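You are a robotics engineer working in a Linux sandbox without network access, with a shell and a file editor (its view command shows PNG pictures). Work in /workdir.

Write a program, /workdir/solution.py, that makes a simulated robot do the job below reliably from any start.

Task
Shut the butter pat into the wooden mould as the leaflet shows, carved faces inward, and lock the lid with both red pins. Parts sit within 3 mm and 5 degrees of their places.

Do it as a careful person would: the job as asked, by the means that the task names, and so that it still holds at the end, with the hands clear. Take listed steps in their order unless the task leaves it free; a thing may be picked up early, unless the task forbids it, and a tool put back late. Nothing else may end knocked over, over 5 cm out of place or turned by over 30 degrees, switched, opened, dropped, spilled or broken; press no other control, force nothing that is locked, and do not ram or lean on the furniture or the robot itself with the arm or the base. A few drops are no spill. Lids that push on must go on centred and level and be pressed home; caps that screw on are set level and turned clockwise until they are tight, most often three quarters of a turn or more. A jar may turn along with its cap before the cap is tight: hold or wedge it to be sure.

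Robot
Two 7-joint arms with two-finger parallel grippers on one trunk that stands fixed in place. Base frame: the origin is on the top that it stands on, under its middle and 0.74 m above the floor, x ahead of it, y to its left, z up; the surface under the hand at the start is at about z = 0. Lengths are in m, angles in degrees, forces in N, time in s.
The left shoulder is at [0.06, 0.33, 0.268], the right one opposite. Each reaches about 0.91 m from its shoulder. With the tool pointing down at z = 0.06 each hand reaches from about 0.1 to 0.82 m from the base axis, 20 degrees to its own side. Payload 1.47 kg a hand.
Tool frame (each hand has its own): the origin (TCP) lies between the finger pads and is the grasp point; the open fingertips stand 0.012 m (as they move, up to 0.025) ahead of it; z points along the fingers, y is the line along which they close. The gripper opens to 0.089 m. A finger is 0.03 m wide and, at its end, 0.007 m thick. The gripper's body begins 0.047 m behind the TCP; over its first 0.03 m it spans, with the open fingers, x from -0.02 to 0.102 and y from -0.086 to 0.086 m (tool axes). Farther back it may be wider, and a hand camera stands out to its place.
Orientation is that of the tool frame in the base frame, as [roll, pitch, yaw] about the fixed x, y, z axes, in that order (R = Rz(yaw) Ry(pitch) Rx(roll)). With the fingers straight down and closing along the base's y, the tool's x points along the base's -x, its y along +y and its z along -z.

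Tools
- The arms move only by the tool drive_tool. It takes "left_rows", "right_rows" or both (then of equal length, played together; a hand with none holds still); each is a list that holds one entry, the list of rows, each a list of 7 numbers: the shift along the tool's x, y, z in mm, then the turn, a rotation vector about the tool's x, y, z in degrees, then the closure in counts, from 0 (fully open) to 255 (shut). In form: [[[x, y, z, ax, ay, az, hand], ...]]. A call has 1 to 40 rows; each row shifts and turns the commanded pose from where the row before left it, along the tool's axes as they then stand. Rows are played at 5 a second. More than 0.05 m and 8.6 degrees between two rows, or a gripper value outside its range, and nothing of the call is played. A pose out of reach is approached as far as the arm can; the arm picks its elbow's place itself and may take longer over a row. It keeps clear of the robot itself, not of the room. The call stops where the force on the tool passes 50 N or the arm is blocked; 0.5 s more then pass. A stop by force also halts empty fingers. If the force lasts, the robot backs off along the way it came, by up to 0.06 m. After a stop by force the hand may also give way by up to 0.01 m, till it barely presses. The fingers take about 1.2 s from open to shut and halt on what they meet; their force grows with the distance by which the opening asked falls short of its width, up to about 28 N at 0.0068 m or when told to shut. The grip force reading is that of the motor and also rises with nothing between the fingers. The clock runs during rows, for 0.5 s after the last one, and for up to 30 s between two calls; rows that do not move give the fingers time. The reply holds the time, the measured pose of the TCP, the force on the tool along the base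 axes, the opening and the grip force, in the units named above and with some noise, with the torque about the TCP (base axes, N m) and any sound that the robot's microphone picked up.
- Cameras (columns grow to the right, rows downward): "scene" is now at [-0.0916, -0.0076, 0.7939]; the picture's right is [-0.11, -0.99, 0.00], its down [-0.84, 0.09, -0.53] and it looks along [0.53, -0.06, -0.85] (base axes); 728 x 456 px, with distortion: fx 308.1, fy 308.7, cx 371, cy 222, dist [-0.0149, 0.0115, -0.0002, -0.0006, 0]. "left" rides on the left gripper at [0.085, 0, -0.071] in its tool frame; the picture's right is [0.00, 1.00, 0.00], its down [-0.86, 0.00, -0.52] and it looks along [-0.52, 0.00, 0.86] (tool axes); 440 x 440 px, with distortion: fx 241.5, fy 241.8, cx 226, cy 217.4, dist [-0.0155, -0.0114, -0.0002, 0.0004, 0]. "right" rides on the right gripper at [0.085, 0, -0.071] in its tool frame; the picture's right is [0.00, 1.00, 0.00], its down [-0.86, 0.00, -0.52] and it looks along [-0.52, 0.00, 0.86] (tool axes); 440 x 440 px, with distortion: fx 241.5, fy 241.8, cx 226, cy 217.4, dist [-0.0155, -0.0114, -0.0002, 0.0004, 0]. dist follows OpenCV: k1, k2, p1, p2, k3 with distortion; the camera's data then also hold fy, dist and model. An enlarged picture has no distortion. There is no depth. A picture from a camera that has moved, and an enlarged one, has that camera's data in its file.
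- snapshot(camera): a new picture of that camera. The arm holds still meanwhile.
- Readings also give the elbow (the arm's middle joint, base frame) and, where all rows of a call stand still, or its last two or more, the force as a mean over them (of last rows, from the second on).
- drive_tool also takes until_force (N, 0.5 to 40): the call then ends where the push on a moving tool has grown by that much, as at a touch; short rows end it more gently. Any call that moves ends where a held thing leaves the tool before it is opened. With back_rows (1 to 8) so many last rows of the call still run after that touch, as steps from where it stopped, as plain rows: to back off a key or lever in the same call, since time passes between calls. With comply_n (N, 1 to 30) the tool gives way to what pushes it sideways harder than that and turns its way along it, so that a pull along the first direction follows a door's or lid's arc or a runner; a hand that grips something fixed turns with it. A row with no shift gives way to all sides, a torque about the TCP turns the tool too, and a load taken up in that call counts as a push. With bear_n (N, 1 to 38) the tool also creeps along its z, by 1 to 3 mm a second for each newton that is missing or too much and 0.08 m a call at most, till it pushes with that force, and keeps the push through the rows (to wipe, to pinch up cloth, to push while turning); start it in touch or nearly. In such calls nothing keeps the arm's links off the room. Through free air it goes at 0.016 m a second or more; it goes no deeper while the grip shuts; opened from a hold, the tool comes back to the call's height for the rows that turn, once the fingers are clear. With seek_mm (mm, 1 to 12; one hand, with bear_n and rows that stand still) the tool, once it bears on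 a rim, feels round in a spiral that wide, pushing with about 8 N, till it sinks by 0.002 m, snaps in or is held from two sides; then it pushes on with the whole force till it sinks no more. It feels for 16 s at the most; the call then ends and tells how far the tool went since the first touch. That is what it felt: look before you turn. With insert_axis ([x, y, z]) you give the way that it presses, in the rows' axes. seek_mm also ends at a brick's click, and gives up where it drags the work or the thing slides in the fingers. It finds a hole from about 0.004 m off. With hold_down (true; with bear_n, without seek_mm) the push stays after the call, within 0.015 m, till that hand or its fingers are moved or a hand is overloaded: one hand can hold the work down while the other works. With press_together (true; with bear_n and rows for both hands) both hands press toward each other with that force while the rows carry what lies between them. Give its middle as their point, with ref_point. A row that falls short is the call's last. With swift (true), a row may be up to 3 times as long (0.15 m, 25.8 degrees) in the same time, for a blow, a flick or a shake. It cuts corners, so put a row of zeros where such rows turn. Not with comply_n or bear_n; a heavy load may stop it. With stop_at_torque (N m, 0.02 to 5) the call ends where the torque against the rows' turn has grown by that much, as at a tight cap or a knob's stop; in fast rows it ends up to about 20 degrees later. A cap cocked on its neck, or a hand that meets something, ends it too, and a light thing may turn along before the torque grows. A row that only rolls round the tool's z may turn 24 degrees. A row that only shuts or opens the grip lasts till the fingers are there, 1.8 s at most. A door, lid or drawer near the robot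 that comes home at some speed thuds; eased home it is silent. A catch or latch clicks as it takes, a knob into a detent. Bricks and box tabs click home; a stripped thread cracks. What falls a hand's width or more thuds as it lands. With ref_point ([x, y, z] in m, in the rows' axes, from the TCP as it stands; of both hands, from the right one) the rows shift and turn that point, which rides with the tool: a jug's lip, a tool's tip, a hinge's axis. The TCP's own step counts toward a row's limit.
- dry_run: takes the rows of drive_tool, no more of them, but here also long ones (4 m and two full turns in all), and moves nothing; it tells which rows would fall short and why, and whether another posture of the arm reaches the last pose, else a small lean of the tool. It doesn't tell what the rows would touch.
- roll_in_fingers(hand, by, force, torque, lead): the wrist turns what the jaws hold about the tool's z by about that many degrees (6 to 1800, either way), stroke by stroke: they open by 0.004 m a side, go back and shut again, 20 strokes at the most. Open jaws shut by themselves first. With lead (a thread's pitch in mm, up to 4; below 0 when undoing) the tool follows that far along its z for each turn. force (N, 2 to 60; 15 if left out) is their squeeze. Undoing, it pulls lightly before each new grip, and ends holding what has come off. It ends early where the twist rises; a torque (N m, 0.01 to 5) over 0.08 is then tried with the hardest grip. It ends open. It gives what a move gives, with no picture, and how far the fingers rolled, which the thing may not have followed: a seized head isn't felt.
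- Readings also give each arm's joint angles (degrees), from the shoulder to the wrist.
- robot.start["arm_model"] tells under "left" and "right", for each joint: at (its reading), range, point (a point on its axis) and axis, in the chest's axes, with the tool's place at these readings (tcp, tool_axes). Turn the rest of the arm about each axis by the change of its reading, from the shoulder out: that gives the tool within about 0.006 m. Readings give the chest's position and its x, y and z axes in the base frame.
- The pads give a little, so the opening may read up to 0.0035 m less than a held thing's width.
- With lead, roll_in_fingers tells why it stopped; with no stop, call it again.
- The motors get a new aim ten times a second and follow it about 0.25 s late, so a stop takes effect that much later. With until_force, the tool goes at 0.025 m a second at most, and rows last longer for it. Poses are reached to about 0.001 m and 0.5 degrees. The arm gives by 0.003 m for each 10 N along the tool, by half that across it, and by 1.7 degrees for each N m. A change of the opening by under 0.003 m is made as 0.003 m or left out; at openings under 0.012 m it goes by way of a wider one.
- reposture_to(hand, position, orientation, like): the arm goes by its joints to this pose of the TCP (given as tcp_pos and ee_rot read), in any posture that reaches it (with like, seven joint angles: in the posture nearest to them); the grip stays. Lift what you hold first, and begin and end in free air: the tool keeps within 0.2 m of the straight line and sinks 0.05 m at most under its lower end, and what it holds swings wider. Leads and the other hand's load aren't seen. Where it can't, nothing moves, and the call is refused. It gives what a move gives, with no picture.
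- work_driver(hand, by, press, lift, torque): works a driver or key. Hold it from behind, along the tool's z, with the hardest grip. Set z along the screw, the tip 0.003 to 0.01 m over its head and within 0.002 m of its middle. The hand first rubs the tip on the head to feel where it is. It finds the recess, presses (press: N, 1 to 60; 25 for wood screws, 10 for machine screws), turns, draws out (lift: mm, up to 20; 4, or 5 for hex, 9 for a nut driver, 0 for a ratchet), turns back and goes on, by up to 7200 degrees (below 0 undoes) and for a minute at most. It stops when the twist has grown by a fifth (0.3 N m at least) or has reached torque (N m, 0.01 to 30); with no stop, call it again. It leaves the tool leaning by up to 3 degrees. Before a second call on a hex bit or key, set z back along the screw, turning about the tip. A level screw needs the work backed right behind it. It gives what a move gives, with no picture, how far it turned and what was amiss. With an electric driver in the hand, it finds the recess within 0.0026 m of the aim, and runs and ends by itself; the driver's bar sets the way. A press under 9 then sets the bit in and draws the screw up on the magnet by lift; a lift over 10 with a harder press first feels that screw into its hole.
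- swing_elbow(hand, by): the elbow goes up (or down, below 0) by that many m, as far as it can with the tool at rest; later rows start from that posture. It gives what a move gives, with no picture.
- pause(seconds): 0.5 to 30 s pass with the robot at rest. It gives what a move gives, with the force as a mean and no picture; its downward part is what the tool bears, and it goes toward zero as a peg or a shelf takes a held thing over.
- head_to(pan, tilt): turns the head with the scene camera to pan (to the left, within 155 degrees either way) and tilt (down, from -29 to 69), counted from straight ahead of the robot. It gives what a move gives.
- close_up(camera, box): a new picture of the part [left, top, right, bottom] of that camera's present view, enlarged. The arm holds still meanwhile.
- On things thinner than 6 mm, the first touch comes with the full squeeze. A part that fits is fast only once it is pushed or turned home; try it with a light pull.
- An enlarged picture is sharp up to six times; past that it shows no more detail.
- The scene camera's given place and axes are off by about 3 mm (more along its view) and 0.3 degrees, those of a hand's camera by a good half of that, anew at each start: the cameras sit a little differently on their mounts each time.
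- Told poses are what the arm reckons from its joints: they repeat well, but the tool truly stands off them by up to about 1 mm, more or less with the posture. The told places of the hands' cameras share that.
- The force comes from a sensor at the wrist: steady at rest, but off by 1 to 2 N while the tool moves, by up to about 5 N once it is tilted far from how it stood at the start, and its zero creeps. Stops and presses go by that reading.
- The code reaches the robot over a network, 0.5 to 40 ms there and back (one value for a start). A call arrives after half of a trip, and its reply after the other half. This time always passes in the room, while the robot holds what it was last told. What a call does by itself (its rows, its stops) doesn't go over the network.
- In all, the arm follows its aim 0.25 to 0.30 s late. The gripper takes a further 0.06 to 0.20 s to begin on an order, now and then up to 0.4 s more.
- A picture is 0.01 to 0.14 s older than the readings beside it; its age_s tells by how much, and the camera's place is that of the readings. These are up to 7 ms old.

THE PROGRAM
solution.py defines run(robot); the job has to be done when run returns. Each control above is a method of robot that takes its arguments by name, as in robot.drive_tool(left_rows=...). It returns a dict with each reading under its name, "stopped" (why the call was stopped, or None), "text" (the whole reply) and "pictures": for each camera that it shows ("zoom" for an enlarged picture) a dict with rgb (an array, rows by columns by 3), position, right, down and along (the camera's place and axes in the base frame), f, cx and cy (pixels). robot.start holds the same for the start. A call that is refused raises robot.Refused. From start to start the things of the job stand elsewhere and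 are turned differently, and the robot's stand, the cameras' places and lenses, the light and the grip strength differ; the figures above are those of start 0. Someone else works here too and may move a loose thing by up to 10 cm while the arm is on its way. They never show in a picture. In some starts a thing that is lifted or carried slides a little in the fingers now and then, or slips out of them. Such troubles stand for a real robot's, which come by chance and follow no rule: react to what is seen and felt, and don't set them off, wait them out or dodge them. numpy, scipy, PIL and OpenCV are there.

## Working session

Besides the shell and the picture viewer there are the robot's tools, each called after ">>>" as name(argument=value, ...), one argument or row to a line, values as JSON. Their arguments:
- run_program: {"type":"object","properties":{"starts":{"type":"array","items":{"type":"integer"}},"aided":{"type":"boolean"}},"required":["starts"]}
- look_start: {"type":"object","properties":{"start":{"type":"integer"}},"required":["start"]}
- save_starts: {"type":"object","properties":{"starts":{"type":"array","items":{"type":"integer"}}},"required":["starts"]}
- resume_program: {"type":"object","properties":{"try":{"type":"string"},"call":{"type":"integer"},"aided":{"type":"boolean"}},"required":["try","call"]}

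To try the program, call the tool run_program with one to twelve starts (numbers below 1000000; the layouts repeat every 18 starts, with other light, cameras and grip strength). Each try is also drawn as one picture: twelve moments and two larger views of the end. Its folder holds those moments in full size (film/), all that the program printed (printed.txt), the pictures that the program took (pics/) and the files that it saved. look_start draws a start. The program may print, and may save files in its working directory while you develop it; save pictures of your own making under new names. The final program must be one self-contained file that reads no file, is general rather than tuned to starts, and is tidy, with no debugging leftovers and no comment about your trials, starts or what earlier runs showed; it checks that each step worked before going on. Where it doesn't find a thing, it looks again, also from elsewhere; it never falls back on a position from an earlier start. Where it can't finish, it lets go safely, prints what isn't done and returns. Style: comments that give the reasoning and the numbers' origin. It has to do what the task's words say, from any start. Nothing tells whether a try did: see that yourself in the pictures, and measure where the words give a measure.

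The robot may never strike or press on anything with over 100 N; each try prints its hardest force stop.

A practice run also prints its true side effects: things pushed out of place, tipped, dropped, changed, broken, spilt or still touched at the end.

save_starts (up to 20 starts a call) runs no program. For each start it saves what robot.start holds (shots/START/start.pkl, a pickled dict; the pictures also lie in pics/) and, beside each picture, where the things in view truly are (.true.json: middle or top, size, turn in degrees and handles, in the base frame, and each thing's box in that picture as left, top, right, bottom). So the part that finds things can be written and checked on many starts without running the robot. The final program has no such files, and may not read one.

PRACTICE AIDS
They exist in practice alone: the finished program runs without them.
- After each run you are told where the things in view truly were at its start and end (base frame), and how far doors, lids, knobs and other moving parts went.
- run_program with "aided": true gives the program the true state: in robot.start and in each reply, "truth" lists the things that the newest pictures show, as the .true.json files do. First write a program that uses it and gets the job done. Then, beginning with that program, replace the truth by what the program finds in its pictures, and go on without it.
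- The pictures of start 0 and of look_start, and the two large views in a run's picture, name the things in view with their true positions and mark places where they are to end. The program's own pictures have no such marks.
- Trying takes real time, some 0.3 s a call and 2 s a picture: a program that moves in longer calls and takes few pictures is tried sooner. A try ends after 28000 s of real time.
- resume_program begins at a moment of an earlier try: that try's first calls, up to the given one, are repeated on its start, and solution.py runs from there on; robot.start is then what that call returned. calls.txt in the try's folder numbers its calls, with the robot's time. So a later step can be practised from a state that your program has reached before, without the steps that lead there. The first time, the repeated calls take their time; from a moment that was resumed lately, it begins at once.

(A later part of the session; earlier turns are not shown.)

```bash
cd /workdir; cat dev/arm.py dev/rig.py
```

```text
from geo import *


# ---------------------------------------------------------------------------------------------
# The hand (mm, tool frame), measured in pictures taken by the other hand's camera
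# ---------------------------------------------------------------------------------------------

WIDEST = 88.7 * MM


def fingertip(opening):
    """How far the fingertips stand ahead of the TCP: they swing on 55 mm links."""
    return math.sqrt((56 * MM) ** 2 - (opening / 2 - 9 * MM) ** 2) - 31.5 * MM


def finger_pieces(opening, length=42):
    """One finger's end: the plate with the pad and the narrower rib behind it."""
    h, t = opening / 2 / MM, fingertip(opening) / MM
    return [box((-15.5, 15.5), (h + 0.3, h + 7.15), (t - length, t)), box((-9.4, 9.4), (h + 7.15, h + 12.8), (t - length, t - 11.3))]


def hand_pieces(opening):
    h, t = opening / 2 / MM, fingertip(opening) / MM
    knee_y, knee_z = np.interp(h, (5, 13, 27, 44), (55, 61, 74, 86)), np.interp(h, (5, 13, 27, 44), (-40, -44, -52, -66))

    def link(half_width, outline):
        return [(x, y, z) for x in (-half_width, half_width) for y, z in outline]

    links = [link(14, [(h + 1, t - 42), (h + 16, t - 40), (h + 19, t - 46), (40, -58), (10, -58)]),
             link(9, [(h + 17, t - 42), (h + 10, t - 52), (knee_y, knee_z), (knee_y - 10, knee_z - 16)])]
    return mirrored(finger_pieces(opening) + links, 1) + [box((-24, 32), (-53, 53), (-150, -45))]


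@functools.lru_cache(None)
def hand_shape(opening_mm):
    """What the hand hides from its own camera."""
    return Shape(hand_pieces(opening_mm * MM), spacing=None)


@functools.lru_cache(None)
def hand_points(opening_mm):
    """Points, 4 mm apart, on the edges of the hand with its camera, for checks of close fits."""
    extras = [box((73, 106), (-20, 20), (-100, -62)), box((-58, -24), (-19, 19), (-118, -79))]
    points = []
    for piece in hand_pieces(opening_mm * MM) + extras:
        hull = ConvexHull(np.array(piece) * MM)
        for i, j in {tuple(sorted(e)) for s in hull.simplices for e in itertools.combinations(s, 2)}:
            a, b = hull.points[[i, j]]
            points.append(np.linspace(a, b, 2 + int(np.linalg.norm(b - a) / (4 * MM))))
    points = np.unique(np.concatenate(points).round(5), axis=0)
    return points[points[:, 2] > -0.12]


def hand_gap(T, opening, bodies):
    """The least distance between the hand at T and the bodies or the table."""
    points = apply(T, hand_points(round(opening / MM)))
    gap = points[:, 2].min()
    for body in bodies:
        local = apply(inv(body.T), points)
        local = local[((local > body.shape.corners.min(0) - 0.02) & (local < body.shape.corners.max(0) + 0.02)).all(1)]
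        if len(local):
            gap = min(gap, body.shape.distance(local).min())
    return min(gap, 0.02)


# ---------------------------------------------------------------------------------------------
# The arms: kinematics, postures and paths
# ---------------------------------------------------------------------------------------------

# robot.start["arm_model"] turned back to all joints at zero, where the arm points straight up
# and its joints turn about z and y by turns. The left arm is the right one's mirror image.
UPPER_ARM, FOREARM, WRIST = np.array([[52.5, 0, 293], [-77.5, 0, 342.5], [-76, 0, 247]]) * MM
TOOL_AT_ZERO = np.diag([-1.0, -1, 1])

# Balls that fill the links, laid over the scene camera's pictures: link, centre from the
# shoulder, elbow or wrist (mm, link axes), radius.
LINK_BALLS = np.array([
    (0, 0, 0, -235, 65), (0, 0, 0, -165, 55), (0, 0, 0, -100, 55), (0, 0, 0, -45, 55), (0, 0, 10, 0, 58),
    (1, 0, 85, 0, 54), (1, 0, 85, 55, 50), (1, 0, 80, 110, 54), (1, 0, 10, 115, 56), (1, 0, 0, 170, 52),
    (2, -45, 0, -70, 52), (2, -15, 0, -20, 56), (2, 0, 0, 10, 52),
    (3, 0, -80, 0, 52), (3, -38, -80, 42, 50), (3, -72, -75, 80, 50), (3, -77, -5, 85, 52), (3, -77, 0, 140, 47),
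    (4, 0, 0, -150, 46), (4, 0, 0, -100, 46), (4, 0, 25, -55, 48), (4, 0, 45, 0, 46),
    (5, 0, -25, 0, 48), (5, -40, -15, 0, 48), (5, -76, 0, 5, 50), (5, -76, 0, 60, 45)], float)
# The head's post and neck (x, y, z, radius; m).
NECK = np.array([(0, 0, z, 0.06) for z in (0.02, 0.1, 0.18, 0.26, 0.34)]
                + [(-0.025 * k, 0, 0.34 + 0.09 * k, 0.06) for k in range(1, 5)] + [(-0.11, 0, 0.8, 0.1)])
# Out to the side and high up, the shoulder's bulge to the rear: clear of the view and of the other arm.
PARKED = np.radians([90, -15, -165, 75, 0, 92, 0])


def about(axis, angle):
    c, s, o = np.cos(angle), np.sin(angle), np.zeros_like(angle)
    rows = [c, o, s, o, o + 1, o, -s, o, c] if axis == "y" else [c, -s, o, s, c, o, o, o, o + 1]
    return np.stack(rows, -1).reshape(np.shape(angle) + (3, 3))


def ball_gaps(a, b):
    """Distances between two sets of balls (..., n, 4) and (..., m, 4)."""
    squares = (a[..., :3] ** 2).sum(-1)[..., None] + (b[..., :3] ** 2).sum(-1)[..., None, :] \
        - 2 * a[..., :3] @ np.swapaxes(b[..., :3], -1, -2)
    return np.sqrt(np.maximum(squares, 0)) - a[..., 3:] - b[..., None, :, 3]


def between(A, B, step, degrees):
    """Poses on the straight way from A (left out) to B."""
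    way = untwist(inv(A) @ B)
    count = max(1, math.ceil(max(np.linalg.norm(way[:3]) / step, np.linalg.norm(way[3:]) / math.radians(degrees)) - 1e-6))
    return [A @ twist(way * k / count) for k in range(1, count + 1)]


class Chain:
    """One arm's geometry. Postures are arrays (..., 7) in radians."""

    def __init__(self, name, start):
        side = 1 if name == "right" else -1
        model = start["arm_model"][name]
        self.shoulder = np.array(start["chest position"]) + model["point"][0]
        self.sense = np.array([side, 1, side, 1, side, 1, side])
        self.limits = np.radians(model["range"])
        self.limits[3, 1] = math.radians(170)      # here the forearm meets the upper arm
        self.link = LINK_BALLS[:, 0].astype(int)
        self.centres = LINK_BALLS[:, 1:4] * [1, side, 1] * MM

    def frames(self, q):
        q = q * self.sense
        R = list(itertools.accumulate((about("zy"[i % 2], q[..., i]) for i in range(7)), np.matmul))
        elbow = self.shoulder + R[2] @ UPPER_ARM
        wrist = elbow + R[3] @ FOREARM
        origins = [self.shoulder + 0 * elbow] * 3 + [elbow, wrist, wrist, wrist + R[5] @ WRIST]
        return np.stack(R, -3), np.stack(origins, -2)

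    def tool(self, q):
        R, origins = self.frames(q)
        return pose(origins[6], R[6] @ TOOL_AT_ZERO)

    def jacobian(self, R, origins):
        axes = np.stack([R[..., i, :, 2 - i % 2] for i in range(7)], -2) * self.sense[:, None]
        return np.swapaxes(np.concatenate([np.cross(axes, origins[..., 6:, :] - origins), axes], -1), -1, -2)

    def solve(self, T):
        """All postures that reach T, with the last joint in steps of 2 degrees."""
        q7 = np.radians(np.arange(-174, 175, 2.0))
        R6 = T[:3, :3] @ TOOL_AT_ZERO @ about("z", -q7)
        span = T[:3, 3] - R6 @ WRIST - self.shoulder
        a, b = np.linalg.norm(UPPER_ARM), np.linalg.norm(FOREARM)
        bend = ((span ** 2).sum(1) - a * a - b * b) / (2 * a * b)
        q4 = np.arccos(bend.clip(-1, 1)) + math.atan2(*UPPER_ARM[::2]) - math.atan2(*FOREARM[::2])
        span4, span6 = about("y", -q4) @ UPPER_ARM + FOREARM, np.einsum("nji,nj->ni", R6, span)
        lean = span4[:, 2] / np.hypot(span6[:, 0], span6[:, 2])
        found = []
        for wrist_way, shoulder_way in itertools.product((1, -1), repeat=2):
            q6 = np.arctan2(-span6[:, 0], span6[:, 2]) + wrist_way * np.arccos(lean.clip(-1, 1))
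            span5 = np.einsum("nij,nj->ni", about("y", q6), span6)
            q5 = np.arctan2(span4[:, 1], span4[:, 0]) - np.arctan2(span5[:, 1], span5[:, 0])
            R3 = shoulder_way * R6 @ about("y", -q6) @ about("z", -q5) @ about("y", -q4)
            q1, q3 = np.arctan2(R3[:, 1, 2], R3[:, 0, 2]), np.arctan2(R3[:, 2, 1], -R3[:, 2, 0])
            q2 = shoulder_way * np.arccos((shoulder_way * R3[:, 2, 2]).clip(-1, 1))
            found.append(np.stack([q1, q2, q3, q4, q5, q6, q7], 1)[(abs(bend) < 1) & (abs(lean) < 1)])
        q = (np.concatenate(found) * self.sense + np.pi) % (2 * np.pi) - np.pi
        return q[self.play(q) > 0]

    def follow(self, q, T):
        """The postures that drive_tool ends in: it moves the joints as little as it can."""
        for _ in range(3):
            R, origins = self.frames(q)
            error = np.c_[T[:3, 3] - origins[:, 6],
                          Rot.from_matrix(T[:3, :3] @ np.swapaxes(R[:, 6] @ TOOL_AT_ZERO, 1, 2)).as_rotvec()]
            J = self.jacobian(R, origins)
            Jt = np.swapaxes(J, 1, 2)
            q = q + (Jt @ np.linalg.solve(J @ Jt + 1e-5 * np.eye(6), error[..., None]))[..., 0]
        return q, np.linalg.norm(error, axis=1) < 2e-3

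    def play(self, q):
        """Degrees left to the nearest joint limit."""
        return np.degrees(np.minimum(q - self.limits[:, 0], self.limits[:, 1] - q).min(-1))

    def strain(self, q):
        """0 for an easy posture; grows near limits and singular postures, and with a low elbow."""
        R, origins = self.frames(q)
        ease = np.linalg.svd(self.jacobian(R, origins) * np.array([[1], [1], [1], [0.3], [0.3], [0.3]]), compute_uv=False)[..., -1]
        play = self.play(q)
        strain = (np.maximum(0, 25 - play) / 12) ** 2 + (np.maximum(0, 0.09 - ease) / 0.035) ** 2 \
            + (np.maximum(0, 0.42 - origins[..., 3, 2]) / 0.1) ** 2 + 0.1 * (q[..., 2] ** 2 + q[..., 4] ** 2)
        return np.where((play > 3) & (ease > 0.025), strain, np.inf)

    def balls(self, q, carried):
        """The links' balls, then those that ride on the tool, in the base frame."""
        R, origins = self.frames(q)
        anchor = np.array([0, 0, 3, 3, 4, 4])[self.link]
        links = origins[..., anchor, :] + (R[..., self.link, :, :] @ self.centres[..., None])[..., 0]
        riding = origins[..., 6:, :] + carried[:, :3] @ np.swapaxes(R[..., 6, :, :] @ TOOL_AT_ZERO, -1, -2)
        centres = np.concatenate([links, riding], -2)
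        radii = np.r_[LINK_BALLS[:, 4] * MM, carried[:, 3]]
        return np.concatenate([centres, np.broadcast_to(radii[:, None], centres.shape[:-1] + (1,))], -1)

    def self_gap(self, balls):
        """The least distance between links that aren't neighbours, and to the neck."""
        link = np.r_[self.link, np.full(balls.shape[-2] - len(self.link), 7)]
        gaps = ball_gaps(balls, balls[..., :len(self.link), :])
        gaps = np.where(link[:, None] - self.link >= 3, gaps, 1)
        return np.minimum(gaps.min((-1, -2)), ball_gaps(balls, NECK).min((-1, -2)))


def hand_balls(opening):
    h = opening / 2 / MM
    one_side = [(0, h + 5, 6, 25), (0, h + 12, -22, 22), (0, h + 32, -48, 24), (4, 25, -75, 42)]
    middle = [(0, 0, -130, 52), (88, 0, -80, 27), (52, 0, -108, 16), (-42, 0, -98, 28)]
    return np.concatenate([one_side, np.array(one_side) * [1, -1, 1, 1], middle]) * MM


def room_gap(balls, bodies):
    """The least distance of each set of balls from the table and the bodies."""
    gaps = balls[..., 2] - balls[..., 3]
    for body in bodies:
        near = np.linalg.norm(balls[..., :3] - apply(body.T, body.shape.middle), axis=-1) < body.shape.radius + 0.12
        if near.any():
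            distance = body.shape.distance(apply(inv(body.T), balls[near][:, :3])) - balls[near][:, 3]
            gaps[near] = np.minimum(gaps[near], distance)
    return gaps.min(-1)
from arm import *
from see import *


class Trouble(Exception):
    """A step didn't work."""


class NoWay(Trouble):
    """No move was found that gets there."""


class Arm(Chain):
    """One arm: its latest readings and its moves."""

    def __init__(self, rig, name):
        super().__init__(name, rig.robot.start)
        self.rig, self.name = rig, name
        self.note(rig.robot.start)
        self.aim = self.T               # the commanded pose, from which rows are counted
        self.closure = 0
        self.jolted = False             # a call was stopped since the grip was last checked
        self.load = None                # what the hand holds: a Body in the tool frame
        self.lens = inv(self.T) @ View(rig.robot.start["pictures"][name]).T      # the camera's pose as told
        self.correction = np.eye(4)     # and how it truly sits
        self.calibrated = False
        self.parked = self.balls(PARKED, hand_balls(WIDEST))

    def note(self, reply):
        def read(key):
            return np.array(reply[f"{self.name}_{key}"], float)

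        self.T = pose(read("tcp_pos"), Rot.from_euler("xyz", read("ee_rot"), degrees=True).as_matrix())
        self.q = np.radians(read("joint angles"))
        self.opening, self.squeeze = float(read("opening")), float(read("finger_force"))
        self.force = read("wrist_force")

    @property
    def other(self):
        return next(arm for arm in self.rig.arms if arm is not self)

    def riders(self, opening=None, load=None):
        """Balls in the tool frame for the hand and for a load."""
        balls = hand_balls(self.opening if opening is None else opening)
        if load is not None:
            points = apply(load.T, load.shape.points[::len(load.shape.points) // 40])
            balls = np.r_[balls, np.c_[points, np.full(len(points), 8 * MM)]]
        return balls

    def standing(self):
        return self.balls(self.q, self.riders(load=self.load))

    # ----- straight moves

    def rows(self, poses):
        steps = [untwist(inv(A) @ B) for A, B in zip([self.aim] + poses, poses)]
        return [[*map(float, v[:3] / MM), *map(float, np.degrees(v[3:])), self.closure] for v in steps]

    def drive(self, poses, **options):
        """One row for each pose. Returns why the hand didn't get there, or None."""
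        for i in range(0, len(poses), 40):
            part = poses[i:i + 40]
            reply = self.rig.call("drive_tool", **{f"{self.name}_rows": [self.rows(part)]}, **options)
            distance, angle = apart(self.T, part[-1])
            stop = reply["stopped"] or ("it fell short" if distance > 4 * MM or angle > 2 else None)
            self.aim = self.T if stop else part[-1]
            if stop:
                return stop
        return None

    def feel(self, T, force):
        """Goes slowly to T; tells whether something stopped the hand on the way."""
        return self.drive(between(self.aim, T, 5 * MM, 3), until_force=force) is not None

    def move(self, *poses):
        """Straight moves through free air."""
        stop = self.drive([T for A, B in zip((self.aim,) + poses, poses) for T in between(A, B, 0.025, 7)])
        if stop:
            raise Trouble(f"the {self.name} hand was stopped: {stop}")

    def creep(self, T, force):
        """Like feel, but true to 0.3 mm or so. The joints lag by up to a millimetre, much the same all
        along a slow move, so each step is aimed off by what the readings showed after the last."""
        start, lag = self.aim, np.zeros(6)
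        way = unit(T[:3, 3] - start[:3, 3]) @ T[:3, :3]
        for goal in between(start, T, 2.5 * MM, 2):
            if self.drive([goal @ twist(-lag)], until_force=force):
                return True
            error = untwist(inv(goal) @ self.T)
            error[:3] -= way * (error[:3] @ way)
            lag += 0.7 * error
        return False

    def drag(self, offset, force):
        """Bears down on what is just under the fingertips, and shifts it."""
        rows = self.rows([self.aim] * 10 + between(self.aim, shift(*offset) @ self.aim, 1 * MM, 2))
        self.rig.call("drive_tool", **{f"{self.name}_rows": [rows]}, bear_n=force)
        self.aim = self.T

    def set_opening(self, opening):
        closure = int(round(255 * (1 - opening / WIDEST)))
        if closure != self.closure:
            self.closure = closure
            if self.drive([self.aim]):      # a grip that settles can pass for a loss, which ends the call early
                self.drive([self.aim])

    # ----- choosing postures

    def costs(self, q, riders, bodies, avoid=None):
        """How bad each posture is; infinite if a link comes within 10 mm of anything. The other
        arm counts as parked, unless its balls are given."""
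        balls = self.balls(q, riders)
        avoid = self.other.parked if avoid is None else avoid
        gap = np.minimum.reduce([self.self_gap(balls), ball_gaps(balls, avoid).min((1, 2)) - 0.005,
                                 self.rig.gap(balls[:, 10:len(LINK_BALLS)], bodies) - 0.005])
        return np.where(gap > 0.01, self.strain(q) + (np.maximum(0, 0.04 - gap) / 0.02) ** 2, np.inf)

    def flow(self, q, poses, riders, bodies):
        """Where the straight ways through the poses take each of the postures q, and the worst cost on the way."""
        q, worst = np.array(q), np.zeros(len(q))
        for T in (T for A, B in zip(poses, poses[1:]) for T in between(A, B, 0.04, 12)):
            alive = np.isfinite(worst)
            if not alive.any():
                break
            q[alive], reached = self.follow(q[alive], T)
            worst[alive] = np.maximum(worst[alive], np.where(reached, self.costs(q[alive], riders, bodies), np.inf))
        return q, worst

    def postures(self, poses, riders, bodies, avoid=None):
        """A dozen unlike postures at poses[0] from which the ways through the other poses are free, and their costs."""
        q = self.solve(poses[-1])
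        if len(q) == 0:
            return q, np.zeros(0)
        q = q[np.argsort(self.strain(q))[:160]]
        costs, chosen = self.costs(q, riders, bodies, avoid), []
        for i in np.argsort(costs):
            if np.isfinite(costs[i]) and len(chosen) < 12 and all(abs(q[i] - q[j]).max() > 0.35 for j in chosen):
                chosen.append(i)
        q, worst = self.flow(q[chosen], poses[::-1], riders, bodies)
        worst = np.maximum(worst, costs[chosen])
        return q[np.isfinite(worst)], worst[np.isfinite(worst)]

    # ----- free moves by the joints

    def route(self, goal, bodies):
        """Postures to pass on the way to `goal`, found by growing random trees from both ends."""
        riders, other = self.riders(load=self.load), self.other.standing()

        def gap(q):
            balls = self.balls(q, riders)
            return np.minimum.reduce([self.self_gap(balls) + 0.005, ball_gaps(balls, other).min((1, 2)) - 0.01,
                                      self.rig.gap(balls[:, 10:], bodies), (balls[:, 10:, 2] - balls[:, 10:, 3]).min(1) - 0.05])

        ends = np.array([self.q, goal])
        allowed = np.minimum(gap(ends) - 0.003, 0.025)
        lean = max(0.9 if self.load else 1.7, *(np.arccos(-self.frames(ends)[0][:, 6, 2, 2]) + 0.15))

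        def free(a, b):
            q = np.linspace(a, b, 2 + int(abs(b - a).max() / 0.035))
            # Ends that are closer to something than 25 mm may be left at that distance.
            needed = np.minimum(0.025, (allowed + 0.05 * abs(q[:, None] - ends).max(2)).min(1))
            return (-self.frames(q)[0][:, 6, 2, 2] > math.cos(lean)).all() and (gap(q) > needed).all()

        if free(*ends):
            return [goal]
        random = np.random.default_rng(0)
        trees = [[ends[0]], [ends[1]]], [[None], [None]]
        for attempt in range(1500):
            side = attempt % 2
            nodes, others = trees[0][side], trees[0][1 - side]
            wish = ends[0] + random.random() * (ends[1] - ends[0]) + random.normal(0, 0.25 + attempt / 1200, 7)
            wish = wish.clip(self.limits[:, 0] + 0.1, self.limits[:, 1] - 0.1)
            near = int(np.linalg.norm(np.array(nodes) - wish, axis=1).argmin())
            new = nodes[near] + (wish - nodes[near]) * min(1, 0.6 / abs(wish - nodes[near]).max())
            if not free(nodes[near], new):
                continue
            nodes.append(new)
            trees[1][side].append(near)
            meet = int(np.linalg.norm(np.array(others) - new, axis=1).argmin())
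            if free(new, others[meet]):
                halves = []
                for tree, i in ((0, meet if side else len(nodes) - 1), (1, len(nodes) - 1 if side else meet)):
                    halves.append([])
                    while i is not None:
                        halves[-1].append(trees[0][tree][i])
                        i = trees[1][tree][i]
                way, short = halves[0][::-1] + halves[1], []
                while len(way) > 1:
                    way = way[next(k for k in range(len(way) - 1, 0, -1) if k == 1 or free(way[0], way[k])):]
                    short.append(way[0])
                return short
        return None

    def legs(self, a, b):
        """Splits a joint move till each leg keeps to reposture_to's corridor with room to spare."""
        places = self.frames(np.linspace(a, b, 15))[1][:, 6]
        straight = np.linspace(places[0], places[-1], 15)
        if np.linalg.norm(places - straight, axis=1).max() < 0.14 and places[:, 2].min() > straight[:, 2].min() - 0.035:
            return [b]
        return self.legs(a, (a + b) / 2) + self.legs((a + b) / 2, b)

    def reposture(self, q, splits=4):
        """One leg. Where the robot finds no way, it is given shorter ones; a very short one is as good as straight."""
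        T = self.tool(q)
        try:
            reply = self.rig.call("reposture_to", hand=self.name, position=T[:3, 3].tolist(), like=np.degrees(q).tolist(),
                                  orientation=Rot.from_matrix(T[:3, :3]).as_euler("xyz", degrees=True).tolist())
        except Trouble:
            if abs(q - self.q).max() < 0.25:
                return self.move(T)
            if not splits:
                raise
            self.reposture((self.q + q) / 2, splits - 1)
            return self.reposture(q, splits - 1)
        if reply["stopped"]:
            raise Trouble(f"the {self.name} arm was stopped: {reply['stopped']}")
        self.aim = T

    def travel(self, goal, bodies):
        if abs(goal - self.q).max() < (0.3 if goal is PARKED else 0.02):       # there the robot picks an elbow 10 degrees off
            return
        route = self.route(goal, bodies)
        if route is None:
            raise NoWay(f"no free way for the {self.name} arm")
        for q in [leg for a, b in zip([self.q] + route, route) for leg in self.legs(a, b)]:
            self.reposture(q)

    # ----- pictures

    def look(self, points=None):
        """A picture from the hand's camera, enlarged round the points if there are any."""
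        if points is None:
            picture = self.rig.call("snapshot", camera=self.name)["pictures"][self.name]
        else:
            lens = self.rig.robot.start["pictures"][self.name]
            picture = self.rig.close_up(self.name, lens, self.T @ self.lens, points)
        hands = [Body(hand_shape(round(arm.opening / MM)), arm.T) for arm in self.rig.arms]
        return View(picture, self.correction, hands)

    def calibrate(self):
        """Finds how the camera sits on its mount from the outline of the wide open fingers."""
        self.set_opening(WIDEST)
        ends = np.array(mirrored(finger_pieces(WIDEST, 28), 1)) * MM
        view = self.look(apply(self.T, ends.reshape(-1, 3)))
        fingers = Shape(apply(inv(self.lens), ends) / MM, 1)
        fingers.sharp[:] = False        # black on black: only the outline shows
        view.blockers = []
        # The mounts are said to be off by about 1.5 mm, more along the view, and by 0.15 degrees.
        found = fit(fingers, view.T, [view], spread((1.2, 1.2, 2.5), 0.15))
        if found.match > 0.45:
            self.correction, self.calibrated = inv(found.T) @ view.T, True


class Rig:
    """The robot with both arms."""

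    def __init__(self, robot):
        self.robot = robot
        self.arms = [Arm(self, "left"), Arm(self, "right")]
        self.area = None                # the corners of the table's part that is known to be clear

    def call(self, control, **arguments):
        try:
            reply = getattr(self.robot, control)(**arguments)
        except self.robot.Refused as refusal:
            raise Trouble(f"{control} was refused: {refusal}") from None
        if "left_tcp_pos" in reply:
            for arm in self.arms:
                arm.note(reply)
                if reply["stopped"]:        # then the robot aims for where it stands
                    arm.aim, arm.jolted = arm.T, True
        return reply

    def gap(self, balls, bodies):
        """Room round the balls. Where the cameras haven't surveyed, things up to 0.3 m tall may stand."""
        outside = 1.0 if self.area is None else np.maximum(self.area[0] - balls[..., :2], balls[..., :2] - self.area[1]).max(-1)
        return np.minimum(room_gap(balls, bodies), np.maximum(-outside, balls[..., 2] - 0.3 - balls[..., 3]).min(-1))

    def close_up(self, camera, lens, T, points):
        local = apply(inv(T), points)
        uv = [lens["cx"], lens["cy"]] + lens["f"] * local[:, :2] / np.maximum(local[:, 2:], 0.02)
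        size = np.array(lens["rgb"].shape[1::-1])
        low, high = uv.min(0).clip(0, size), uv.max(0).clip(0, size)
        half = size / 2 * np.clip(((high - low + 12) / size).max(), 1 / 6, 1)     # no more detail past 6 times
        middle = ((low + high) / 2).clip(half, size - half)
        corners = [int(v) for v in np.r_[middle - half, middle + half]]
        return self.call("close_up", camera=camera, box=corners)["pictures"]["zoom"]

    def overview(self):
        """The scene camera's view of the whole table, from four pictures enlarged 2.5 times."""
        self.call("head_to", pan=0, tilt=60)
        wide = View(self.call("snapshot", camera="scene")["pictures"]["scene"])
        tiles = [View(self.call("close_up", camera="scene", box=[u, v, u + 291, v + 182])["pictures"]["zoom"])
                 for u in (95, 360) for v in (50, 185)]
        return mosaic(wide, tiles).cover(np.concatenate([arm.standing() for arm in self.arms] + [NECK[:5]]))
```

```bash
cd /workdir; cat dev/hold.py
```

```text
from rig import *
from table import *


# ---------------------------------------------------------------------------------------------
# How each part is held and where it goes
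# ---------------------------------------------------------------------------------------------

# width: between the pads; open, release: the opening to come and to let go with; gates: how far
# from its seat the part first meets something, the tight one last; short: how far from its seat it
# is let go as a rule, for want of room for the fingers, and how far at most (all mm). The butter
# slips down the rest of the way; a pin is pushed, and from 32 mm on it would tip out of its hole.
Handling = collections.namedtuple("Handling", "width open release gates short")
HANDLING = {"tall side": Handling(10, 30, 30, (8,), (0, 5)), "low side": Handling(10, 30, 18, (60, 29), (0, 17)),
            "butter": Handling(56, 78, 66, (60,), (30, 40)), "lid": Handling(30, 55, 55, (37,), (0, 22)),
            "pin": Handling(10, 20, 20, (50,), (22, 29))}
# Seats in the base's frame. A side's carved face is its +y face, so it looks at the middle.
SEATS = {"tall side": [turn(Z, a) @ shift(0, -40 * MM, 10 * MM) for a in (0, 180)],
         "low side": [turn(Z, a) @ shift(0, -40 * MM, 18 * MM) for a in (90, 270)],
         "butter": [turn(Z, a) @ shift(z=18 * MM) for a in range(0, 360, 45)],
         "lid": [turn(Z, a) @ shift(z=68 * MM) for a in (0, 180)],
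         "pin": [shift(x * MM, 0, 95.9 * MM) @ turn(Z, a) for x in (78, -78) for a in (90, 270)]}
CLEARANCE = 1.5 * MM        # between the hand and what it isn't to touch
CARRY = 0.14                # the height of what is carried: 25 mm above the posts' tops

# spin: a turn that leaves the thing as it is; tool: the hand's pose in the frame so turned; width, open: mm.
Grasp = collections.namedtuple("Grasp", "cost spin tool width open")
# goal: a seat, or a pose on the table; route: poses to pass, or a posture to go to; posture: which of those offered it starts from.
Delivery = collections.namedtuple("Delivery", "cost posture goal route")


def from_above(width, height, yaw=0, lean=0, aside=0):
    """The pose of a hand, open by `width`, with the fingertips at that height (mm). It leans toward its
    camera, in the plane of the pads, and stands `aside` mm to the camera's side of the middle."""
    return turn(Z, yaw) @ shift(aside * MM, 0, height * MM) @ turn(X, 180) @ turn(Y, -lean) @ shift(z=-fingertip(width * MM))


def grasps(kind):
    """The grasps with which a part can be fitted."""
    width, opening = HANDLING[kind][:2]

    def grasp(cost, *how, spin=np.eye(4)):
        return Grasp(cost, spin, from_above(width, *how), width, opening)

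    if kind == "tall side":
        return [grasp(abs(lean) / 10, 43, yaw, lean) for yaw in (0, 180) for lean in (0, 20, -20)]
    if kind == "low side":      # held upright, the finger's link meets the post before the side is down
        return [grasp(cost, 44, yaw, lean, aside) for yaw in (0, 180) for cost, lean, aside in ((0, 22, 8), (0.5, 0, 0), (2, -22, -8))]
    if kind == "butter":        # by its top 14 mm, as there is no room for fingers in the mould
        return [grasp(abs(lean) / 10, 32, 0, lean, spin=turn(Z, yaw)) for yaw in range(0, 360, 30) for lean in (0, 15, -15, -30)]
    if kind == "lid":           # from across it the camera sees both ears
        return [grasp(abs(lean) / 15 + (yaw % 180 == 0), 33, yaw, lean) for yaw in (90, 270, 0, 180) for lean in (0, 15, -15, 30, -30)]
    # A pin is taken between its cradles; to reach a far one the hand rolls round it. The fingertips have to pass
    # over the lid's ear, 6 mm under the pin's axis; leaning back they do so, and yet reach well past the axis.
    return [grasp(cost + abs(roll) / 20 + abs(aside) / 2, height, 0, lean, aside, spin=turn(Z, yaw) @ turn(X, roll))
            for cost, height, lean in ((0, -4.5, -15), (1, -3, 0)) for yaw in (0, 180)
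            for roll in (0, 15, -15, 25, -25, 35, -35, 45, -45) for aside in (0, 2.5, -2.5)]


@functools.lru_cache(None)
def rescue_grasps(kind):
    """More grasps, for a part that has fallen: good only for laying it down in a better way or place."""
    width, opening = HANDLING[kind][:2]
    shape, same, more = SHAPES[kind], np.eye(4), []
    top, middle = shape.high[2] / MM, shift(*shape.middle)
    if kind in SIDES:
        more += [Grasp(1, same, from_above(width, top - 16, yaw, lean, aside), width, opening)
                 for yaw in (0, 180) for lean in (0, 25, -25, -45) for aside in (0, 25, -25, 50, -50)]
        # Flat on the table it is taken by its notches, with one corner of each pad 6 mm deep in them;
        # a quarter turn about the line between the pads then stands it up.
        for yaw, lean, corner in itertools.product((90, 270), (35, -55, 55, -35, 75, -75, 90, -90, 125, -125, 145, -145),
                                                   (48, 56, 71) if kind == "tall side" else (8, 21, 28)):
            c, s = math.cos(math.radians(lean)), math.sin(math.radians(lean))
            tool = from_above(68.8, corner - np.sign(c) * 15.5 * abs(s), yaw, lean, np.sign(s) * (15.5 * abs(c) - 1))
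            more.append(Grasp(0, same, tool, 68.8, 73))
        for roll, yaw, lean, aside in itertools.product((90, -90), (0, 180), (0, 25, -25), (0, 15, -15)):       # across its height
            more.append(Grasp(1, same, middle @ turn(X, roll) @ from_above(top, abs(lean) / 4 - 2, yaw, lean, aside), top, top + 14))
    if kind == "butter":        # on its side: through its middle, leaning toward either end, or by its flat ends
        for flip, yaw in itertools.product((0, 180), (0, 180, 20, -20, 160, 200)):
            spin = middle @ turn(X, flip) @ turn(Z, yaw) @ inv(middle)
            more += [Grasp(0, spin, middle @ turn(Y, lean) @ from_above(width, -8), width, 68) for lean in (35, -55, 45, -35, 20, 90)]
            more += [Grasp(1, spin, middle @ turn(Y, 90) @ from_above(top, 0, 90), top, top + 16)]
    if kind == "lid":           # by its knob, from any side
        more += [Grasp(abs(lean) / 30, same, from_above(width, 36, yaw, lean), width, 44)
                 for yaw in range(0, 360, 30) for lean in (0, 25, -25, -50)]
    if kind == "pin":           # by one end or, if it lies along something, by both
        for yaw, roll in itertools.product((0, 180), (0, 20, -20, 40, -40)):
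            spin = turn(Z, yaw) @ turn(X, roll)
            more += [Grasp(abs(roll) / 20, spin, from_above(width, abs(lean) / 4.5 - 3, 0, lean, aside), width, 16)
                     for lean in (0, 25, -25, -50) for aside in (0, 20, -20, 35, -35)]
            more += [Grasp(2 + abs(roll) / 20, spin, from_above(70, -3, 90, 0, aside), 70, 80) for aside in (0, 12, -12)]

    def distance(grasp, opening, back=0):
        return shape.distance(apply(grasp.tool @ shift(z=-back * MM), hand_points(round(opening)))).min()

    return grasps(kind) + [grasp for grasp in more if distance(grasp, grasp.width - 5) < -1 * MM
                           and all(distance(grasp, grasp.open, back) > 0.8 * MM for back in (0, 4, 10))]


def off_seat(kind, seat, distance):
    """The pose that far from the seat along the way in."""
    return seat @ shift(-distance) if kind == "pin" else shift(z=distance) @ seat


def over_seat(kind, seat):
    """Where the way in starts."""
    T = off_seat(kind, seat, (HANDLING[kind].gates[0] + 10) * MM)
    return shift(z=CARRY - T[2, 3]) @ T


def misfit(thing, T):
    """How far (m, degrees) a thing is from the pose T; a round one's turn about its axis doesn't count."""
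    offset = apply(T - thing.T, thing.shape.middle)
    if thing.kind not in ROUND_ABOUT:
        return np.linalg.norm(offset), apart(T, thing.T)[1]
    if thing.kind == "butter":      # in the mould its foot is hidden, so its height is only roughly seen
        offset[2] = max(0, abs(offset[2]) - 4 * MM)
    axis = ROUND_ABOUT[thing.kind]
    return np.linalg.norm(offset), math.degrees(math.acos(min(1, abs(T[:3, axis] @ thing.T[:3, axis]))))


def pusher(back):
    """The shut hand at the tail of a pin that is `back` from its seat: half a pin (35 mm) and half a finger
    (15.5 mm) behind it. Let go, the tail sags, and dragged downward by the fingers it would jam like a
    drawer; so they rise by 0.35 mm for each mm, which is faster than the tail does, till the pin has tipped level."""
    return shift(-back - 50.5 * MM, 0, -0.35 * max(0, back - 10 * MM)) @ from_above(0, -6)


def looking_at(point, azimuth, slant, distance):
    """The pose of an upright camera that has the point in the middle of its picture."""
    return shift(*point) @ turn(Z, azimuth + 90) @ turn(X, 180 + slant) @ shift(z=-distance)


def placed(T, balls):
    return np.c_[apply(T, balls[:, :3]), balls[:, 3]]


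class Planner:
    """Chooses arm, grasp, seat and postures together, so that a part that is picked up can be fitted."""

    def __init__(self, rig, table):
        self.rig, self.table = rig, table
        self.shortfalls = {}
        self.tried = []         # (arm, the hand's pose) of grasps so far: one that failed isn't the first choice again

    def free_seats(self, kind):
        return [seat for seat in SEATS[kind] if all(apart(seat, part.seat)[0] > 0.02 for part in self.table.fitted(kind))]

    def shortfall(self, kind, seat, tool):
        """How far from its seat the part has to be let go, for the opening hand to touch nothing; None if that is too far."""
        handling, parts = HANDLING[kind], tuple(self.table.fitted())
        bodies = [Body(SHAPES["base"], np.eye(4))] + [Body(part.shape, part.seat) for part in parts]
        key = kind, parts, seat.tobytes(), tool.tobytes()
        if key not in self.shortfalls:
            distances = np.arange(max(0, handling.short[0] - 5), handling.short[1] + 1) * MM
            self.shortfalls[key] = next((distance for distance in distances
                                         if all(hand_gap(off_seat(kind, seat, distance) @ tool, opening * MM, bodies) > CLEARANCE
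                                                for opening in (handling.width, handling.release))), None)
        return self.shortfalls[key]

    def way_in(self, thing, seat, tool):
        """The hand's poses from over the seat to where it is done; None if the hand has no room."""
        kind, base = thing.kind, self.table.base
        short = self.shortfall(kind, seat, tool)
        if short is None:
            return None
        poses = [over_seat(kind, seat) @ tool] + [off_seat(kind, seat, d) @ tool for d in ((HANDLING[kind].gates[0] + 10) * MM, short)]
        if kind == "pin":
            poses += [seat @ pusher(short + 7 * MM), seat @ pusher(0)]
        poses = [base.T @ T for T in poses]
        loose = [other for other in self.table.standing(thing) if other is not base and other.seat is None]
        return poses if all(hand_gap(T, HANDLING[kind].release * MM, loose) > 5 * MM for T in poses) else None

    def ways_in(self, thing, grasp, start):
        """(cost, seat, the hand's poses) for each free seat, those with the least turn from `start` first."""
        for seat in sorted(self.free_seats(thing.kind), key=lambda seat: apart(start, self.table.base.T @ seat @ grasp.tool)[1]):
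            way = self.way_in(thing, seat, grasp.tool)
            if way:
                yield max(0, self.shortfall(thing.kind, seat, grasp.tool) / MM - HANDLING[thing.kind].short[0]) / 5, seat, way

    def clearings(self, thing):
        """Free spots near a thing. Between the things that stand on the table there is sure to be table."""
        bodies = self.table.standing(thing)
        hull = ConvexHull(np.concatenate([body.corners[:, :2] for body in bodies])).equations
        spots = np.array(box(np.arange(0.22, 0.66, 0.02), np.arange(-0.44, 0.45, 0.02), (0.01,)))
        spots = spots[(spots[:, :2] @ hull[:, :2].T + hull[:, 2]).max(1) < 0] * [1, 1, 0]
        room = np.min([body.shape.distance(apply(inv(body.T), spots + 5 * MM * Z)) for body in bodies], 0)
        costs, chosen = np.linalg.norm(spots - thing.middle, axis=1) + 5 * np.maximum(0, 0.11 - room), []
        for i in np.argsort(costs):
            if room[i] > thing.shape.radius + 0.01 and all(np.linalg.norm(spots[i] - spot) > 0.08 for spot in chosen):
                chosen.append(spots[i])
        return chosen[:4]

    def ways_down(self, thing, grasp, start, spots):
        """Like ways_in, for laying the thing on one of the spots: upright if the grasp allows it, else flat."""
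        bodies, shape = self.table.standing(thing), thing.shape
        flat = [turn(X if thing.kind in SIDES else Y, angle) for angle in (90, -90)] if thing.kind in SIDES + ("butter",) else []
        for toll, R in [(0, np.eye(4))] + [(10, R) for R in flat]:
            rest = R @ shift(*-shape.middle)
            rest[2, 3] -= apply(rest, shape.corners)[:, 2].min()
            fall = max(0, 1.1 * CLEARANCE - hand_gap(rest @ grasp.tool, grasp.open * MM, ()))       # where the fingers meet the table first
            if fall < 6 * MM * (thing.kind == "pin") + 0.1 * MM:
                yaws = sorted(range(0, 360, 30), key=lambda yaw: apart(start, turn(Z, yaw) @ rest @ grasp.tool)[1])
                for (k, spot), yaw in itertools.product(enumerate(spots), yaws[:7]):
                    goal = shift(*spot[:2], fall) @ turn(Z, yaw) @ rest
                    at = goal @ grasp.tool
                    way = [shift(z=CARRY) @ at, at, at @ shift(z=-0.035)]
                    if all(hand_gap(T, grasp.open * MM, bodies) > CLEARANCE for T in way + [shift(z=0.04) @ at]):
                        yield toll + k / 2, goal, way

    def delivery(self, arm, thing, grasp, start, postures, costs, ways, bound=np.inf):
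        """The best of the ways for a hand that holds the thing and stands at `start` in one of the
        postures. A load is best carried low and straight; failing that, the arm goes by its joints."""
        bodies, best = self.table.standing(thing), None
        riders = arm.riders(grasp.width * MM + 0.015, Body(thing.shape, inv(grasp.tool)))
        for cost_of_way, goal, way in ways(thing, grasp, start):
            raised = shift(z=max(0, way[0][2, 3] - start[2, 3])) @ start
            halfway, angle = raised @ twist(untwist(inv(raised) @ way[0]) / 2), apart(raised, way[0])[1]
            other_way_round = pose(halfway[:3, 3], turn(Z, 180)[:3, :3] @ halfway[:3, :3])
            for via, toll in ((halfway, angle / 200), (other_way_round, (360 - angle) / 200), (None, 5)):
                toll += cost_of_way
                if toll + costs.min() >= bound or via is other_way_round and (angle < 90 or halfway[2, 2] > -0.8):
                    continue
                if via is None:
                    ends, worst = arm.postures(way, riders, bodies)
                    routes = [(worst[j] + 0.3 * np.linalg.norm(end - q), i, end) for j, end in enumerate(ends)
                              for i, q in enumerate(postures) if end[5] * q[5] > 0]       # flipping the wrist would tip the load
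                else:
                    swept = [T for A, B in ((raised, via), (via, way[0])) for T in between(A, B, 0.03, 15)]
                    if self.rig.gap(np.concatenate([placed(T, riders) for T in swept]), bodies) < 5 * MM:
                        continue
                    worst = arm.flow(postures, [start, raised, via] + way, riders, bodies)[1]
                    routes = [(cost, i, [raised, via, way[0]]) for i, cost in enumerate(worst)]
                for cost, i, route in routes:
                    if toll + costs[i] + cost < bound:
                        bound = toll + costs[i] + cost
                        best = Delivery(bound, i, goal, route)
        return best

    def reach(self, thing, grasp):
        """The hand's poses before, at and after the grasp."""
        T = thing.T @ grasp.spin @ grasp.tool
        return T @ shift(z=-0.08), T, shift(z=0.03) @ T

    def room(self, thing, grasp):
        """The least gap round the hand as it comes down on the thing, shuts and lifts it."""
        (_, T, after), bodies, gap = self.reach(thing, grasp), self.table.standing(thing), np.inf
        for hand, opening in [(T, grasp.width), (after, grasp.width)] + [(T @ shift(z=-back), grasp.open) for back in (0, 0.025, 0.05)]:
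            gap = min(gap, hand_gap(hand, opening * MM, bodies))
            if gap < 0:
                break
        return gap

    def fetch(self, things, choices, ways):
        """The best (thing, arm, grasp, posture to start from), or None."""
        best, least = None, np.inf
        for grasp, thing in sorted(itertools.product(choices, things), key=lambda pair: pair[0].cost):
            if grasp.cost + 0.5 >= least:
                break
            poses, bodies = self.reach(thing, grasp), self.table.standing(thing)
            room = self.room(thing, grasp) if poses[1][2, 2] < -0.3 else 0
            for arm in self.rig.arms if room > CLEARANCE else ():
                failures = sum(other is arm and np.less(apart(T, poses[1]), (0.008, 8)).all() for other, T in self.tried)
                toll, riders = grasp.cost + max(0, 4 * MM - room) / MM + 3 * failures, arm.riders(grasp.open * MM)
                if toll + 0.5 >= least:
                    continue
                postures, costs = arm.postures(poses, riders, bodies)
                if len(postures):
                    costs = costs + toll + 0.1 * np.linalg.norm(arm.q - postures, axis=1)
                    lifted = arm.flow(postures, poses, riders, bodies)[0]
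                    delivery = self.delivery(arm, thing, grasp, poses[-1], lifted, costs, ways, least - 0.2)
                    if delivery:
                        best, least = (thing, arm, grasp, postures[delivery.posture]), delivery.cost
        return best

    def errand(self, ways):
        """The best (arm, posture, way) for a shut hand to go one of the ways, or None."""
        bodies, best, least = self.table.standing(), None, np.inf
        for way, arm in itertools.product(ways, self.rig.arms):
            postures, costs = arm.postures(way, arm.riders(0), bodies)
            for q, cost in zip(postures, costs + 0.1 * np.linalg.norm(arm.q - postures, axis=1)):
                if cost < least:
                    best, least = (arm, q, way), cost
        return best

    def viewpoint(self, arms, point, outlooks, avoid=None):
        """The best (arm, posture) for a hand's camera to look at the point. Each outlook is a cost
        and the camera's place: its azimuth, its slant from plumb and its distance."""
        best, least, bodies = None, np.inf, self.table.standing()
        for (toll, azimuth, slant, distance), arm, spin in itertools.product(sorted(outlooks), arms, (0, 60, -60, 180)):
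            # The fingers fill the lower part of the picture, so the point is put 10 degrees above its middle.
            T = looking_at(point, azimuth, slant, distance) @ turn(Z, spin) @ turn(X, -10) @ inv(arm.lens)
            toll, riders = toll + abs(spin) / 90, arm.riders()
            if toll < least and self.rig.gap(placed(T, riders), bodies) > 0.03:
                postures, costs = arm.postures([T], riders, bodies, avoid)
                for q, cost in zip(postures, toll + costs + 0.1 * np.linalg.norm(arm.q - postures, axis=1)):
                    if cost < least:
                        best, least = (arm, q), cost
        return best

    def watchpoint(self, arm, thing, way, tool):
        """Where the other hand can watch this one go its way with the thing. What slides in the fingers does so
        along the pads, which the holding hand's camera sees edge-on; so the other looks at the pads face-on."""
        riders, bodies, q = arm.riders(load=arm.load), self.table.standing(), arm.q[None]
        swept = [arm.standing()]
        for A, B in zip([arm.T] + way, way):
            q = arm.flow(q, [A, B], riders, bodies)[0]
            swept.append(arm.balls(q[0], riders))
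        swept = np.concatenate(swept) + [0, 0, 0, 0.01]
        points = apply(way[1] @ inv(tool), thing.shape.points[::7])
        screens = [body for body in bodies if body is not thing] + [Body(hand_shape(round(arm.opening / MM)), way[1])]
        point, outlooks = (2 * points.mean(0) + self.table.base.middle) / 3, []
        for side, off, slant, distance in itertools.product((90, -90), (0, 20, -20, 40, -40, 55, -55), (55, 42), (0.34, 0.42)):
            azimuth = heading(way[1]) + side + off
            eye = looking_at(point, azimuth, slant, distance)[:3, 3]
            hidden = np.any([body.hides(eye, points, 0) for body in screens], 0).mean()
            sight_line = np.c_[np.linspace(eye, point, 12)[:9], np.full(9, 0.02)]
            if ball_gaps(sight_line, swept[swept[:, 3] > 0.054]).min() > 0:
                outlooks.append((5 * hidden + (off / 40) ** 2 + (slant < 50) / 2 + (distance > 0.4) / 2, azimuth, slant, distance))
        return self.viewpoint([arm.other], point, outlooks, swept)
```

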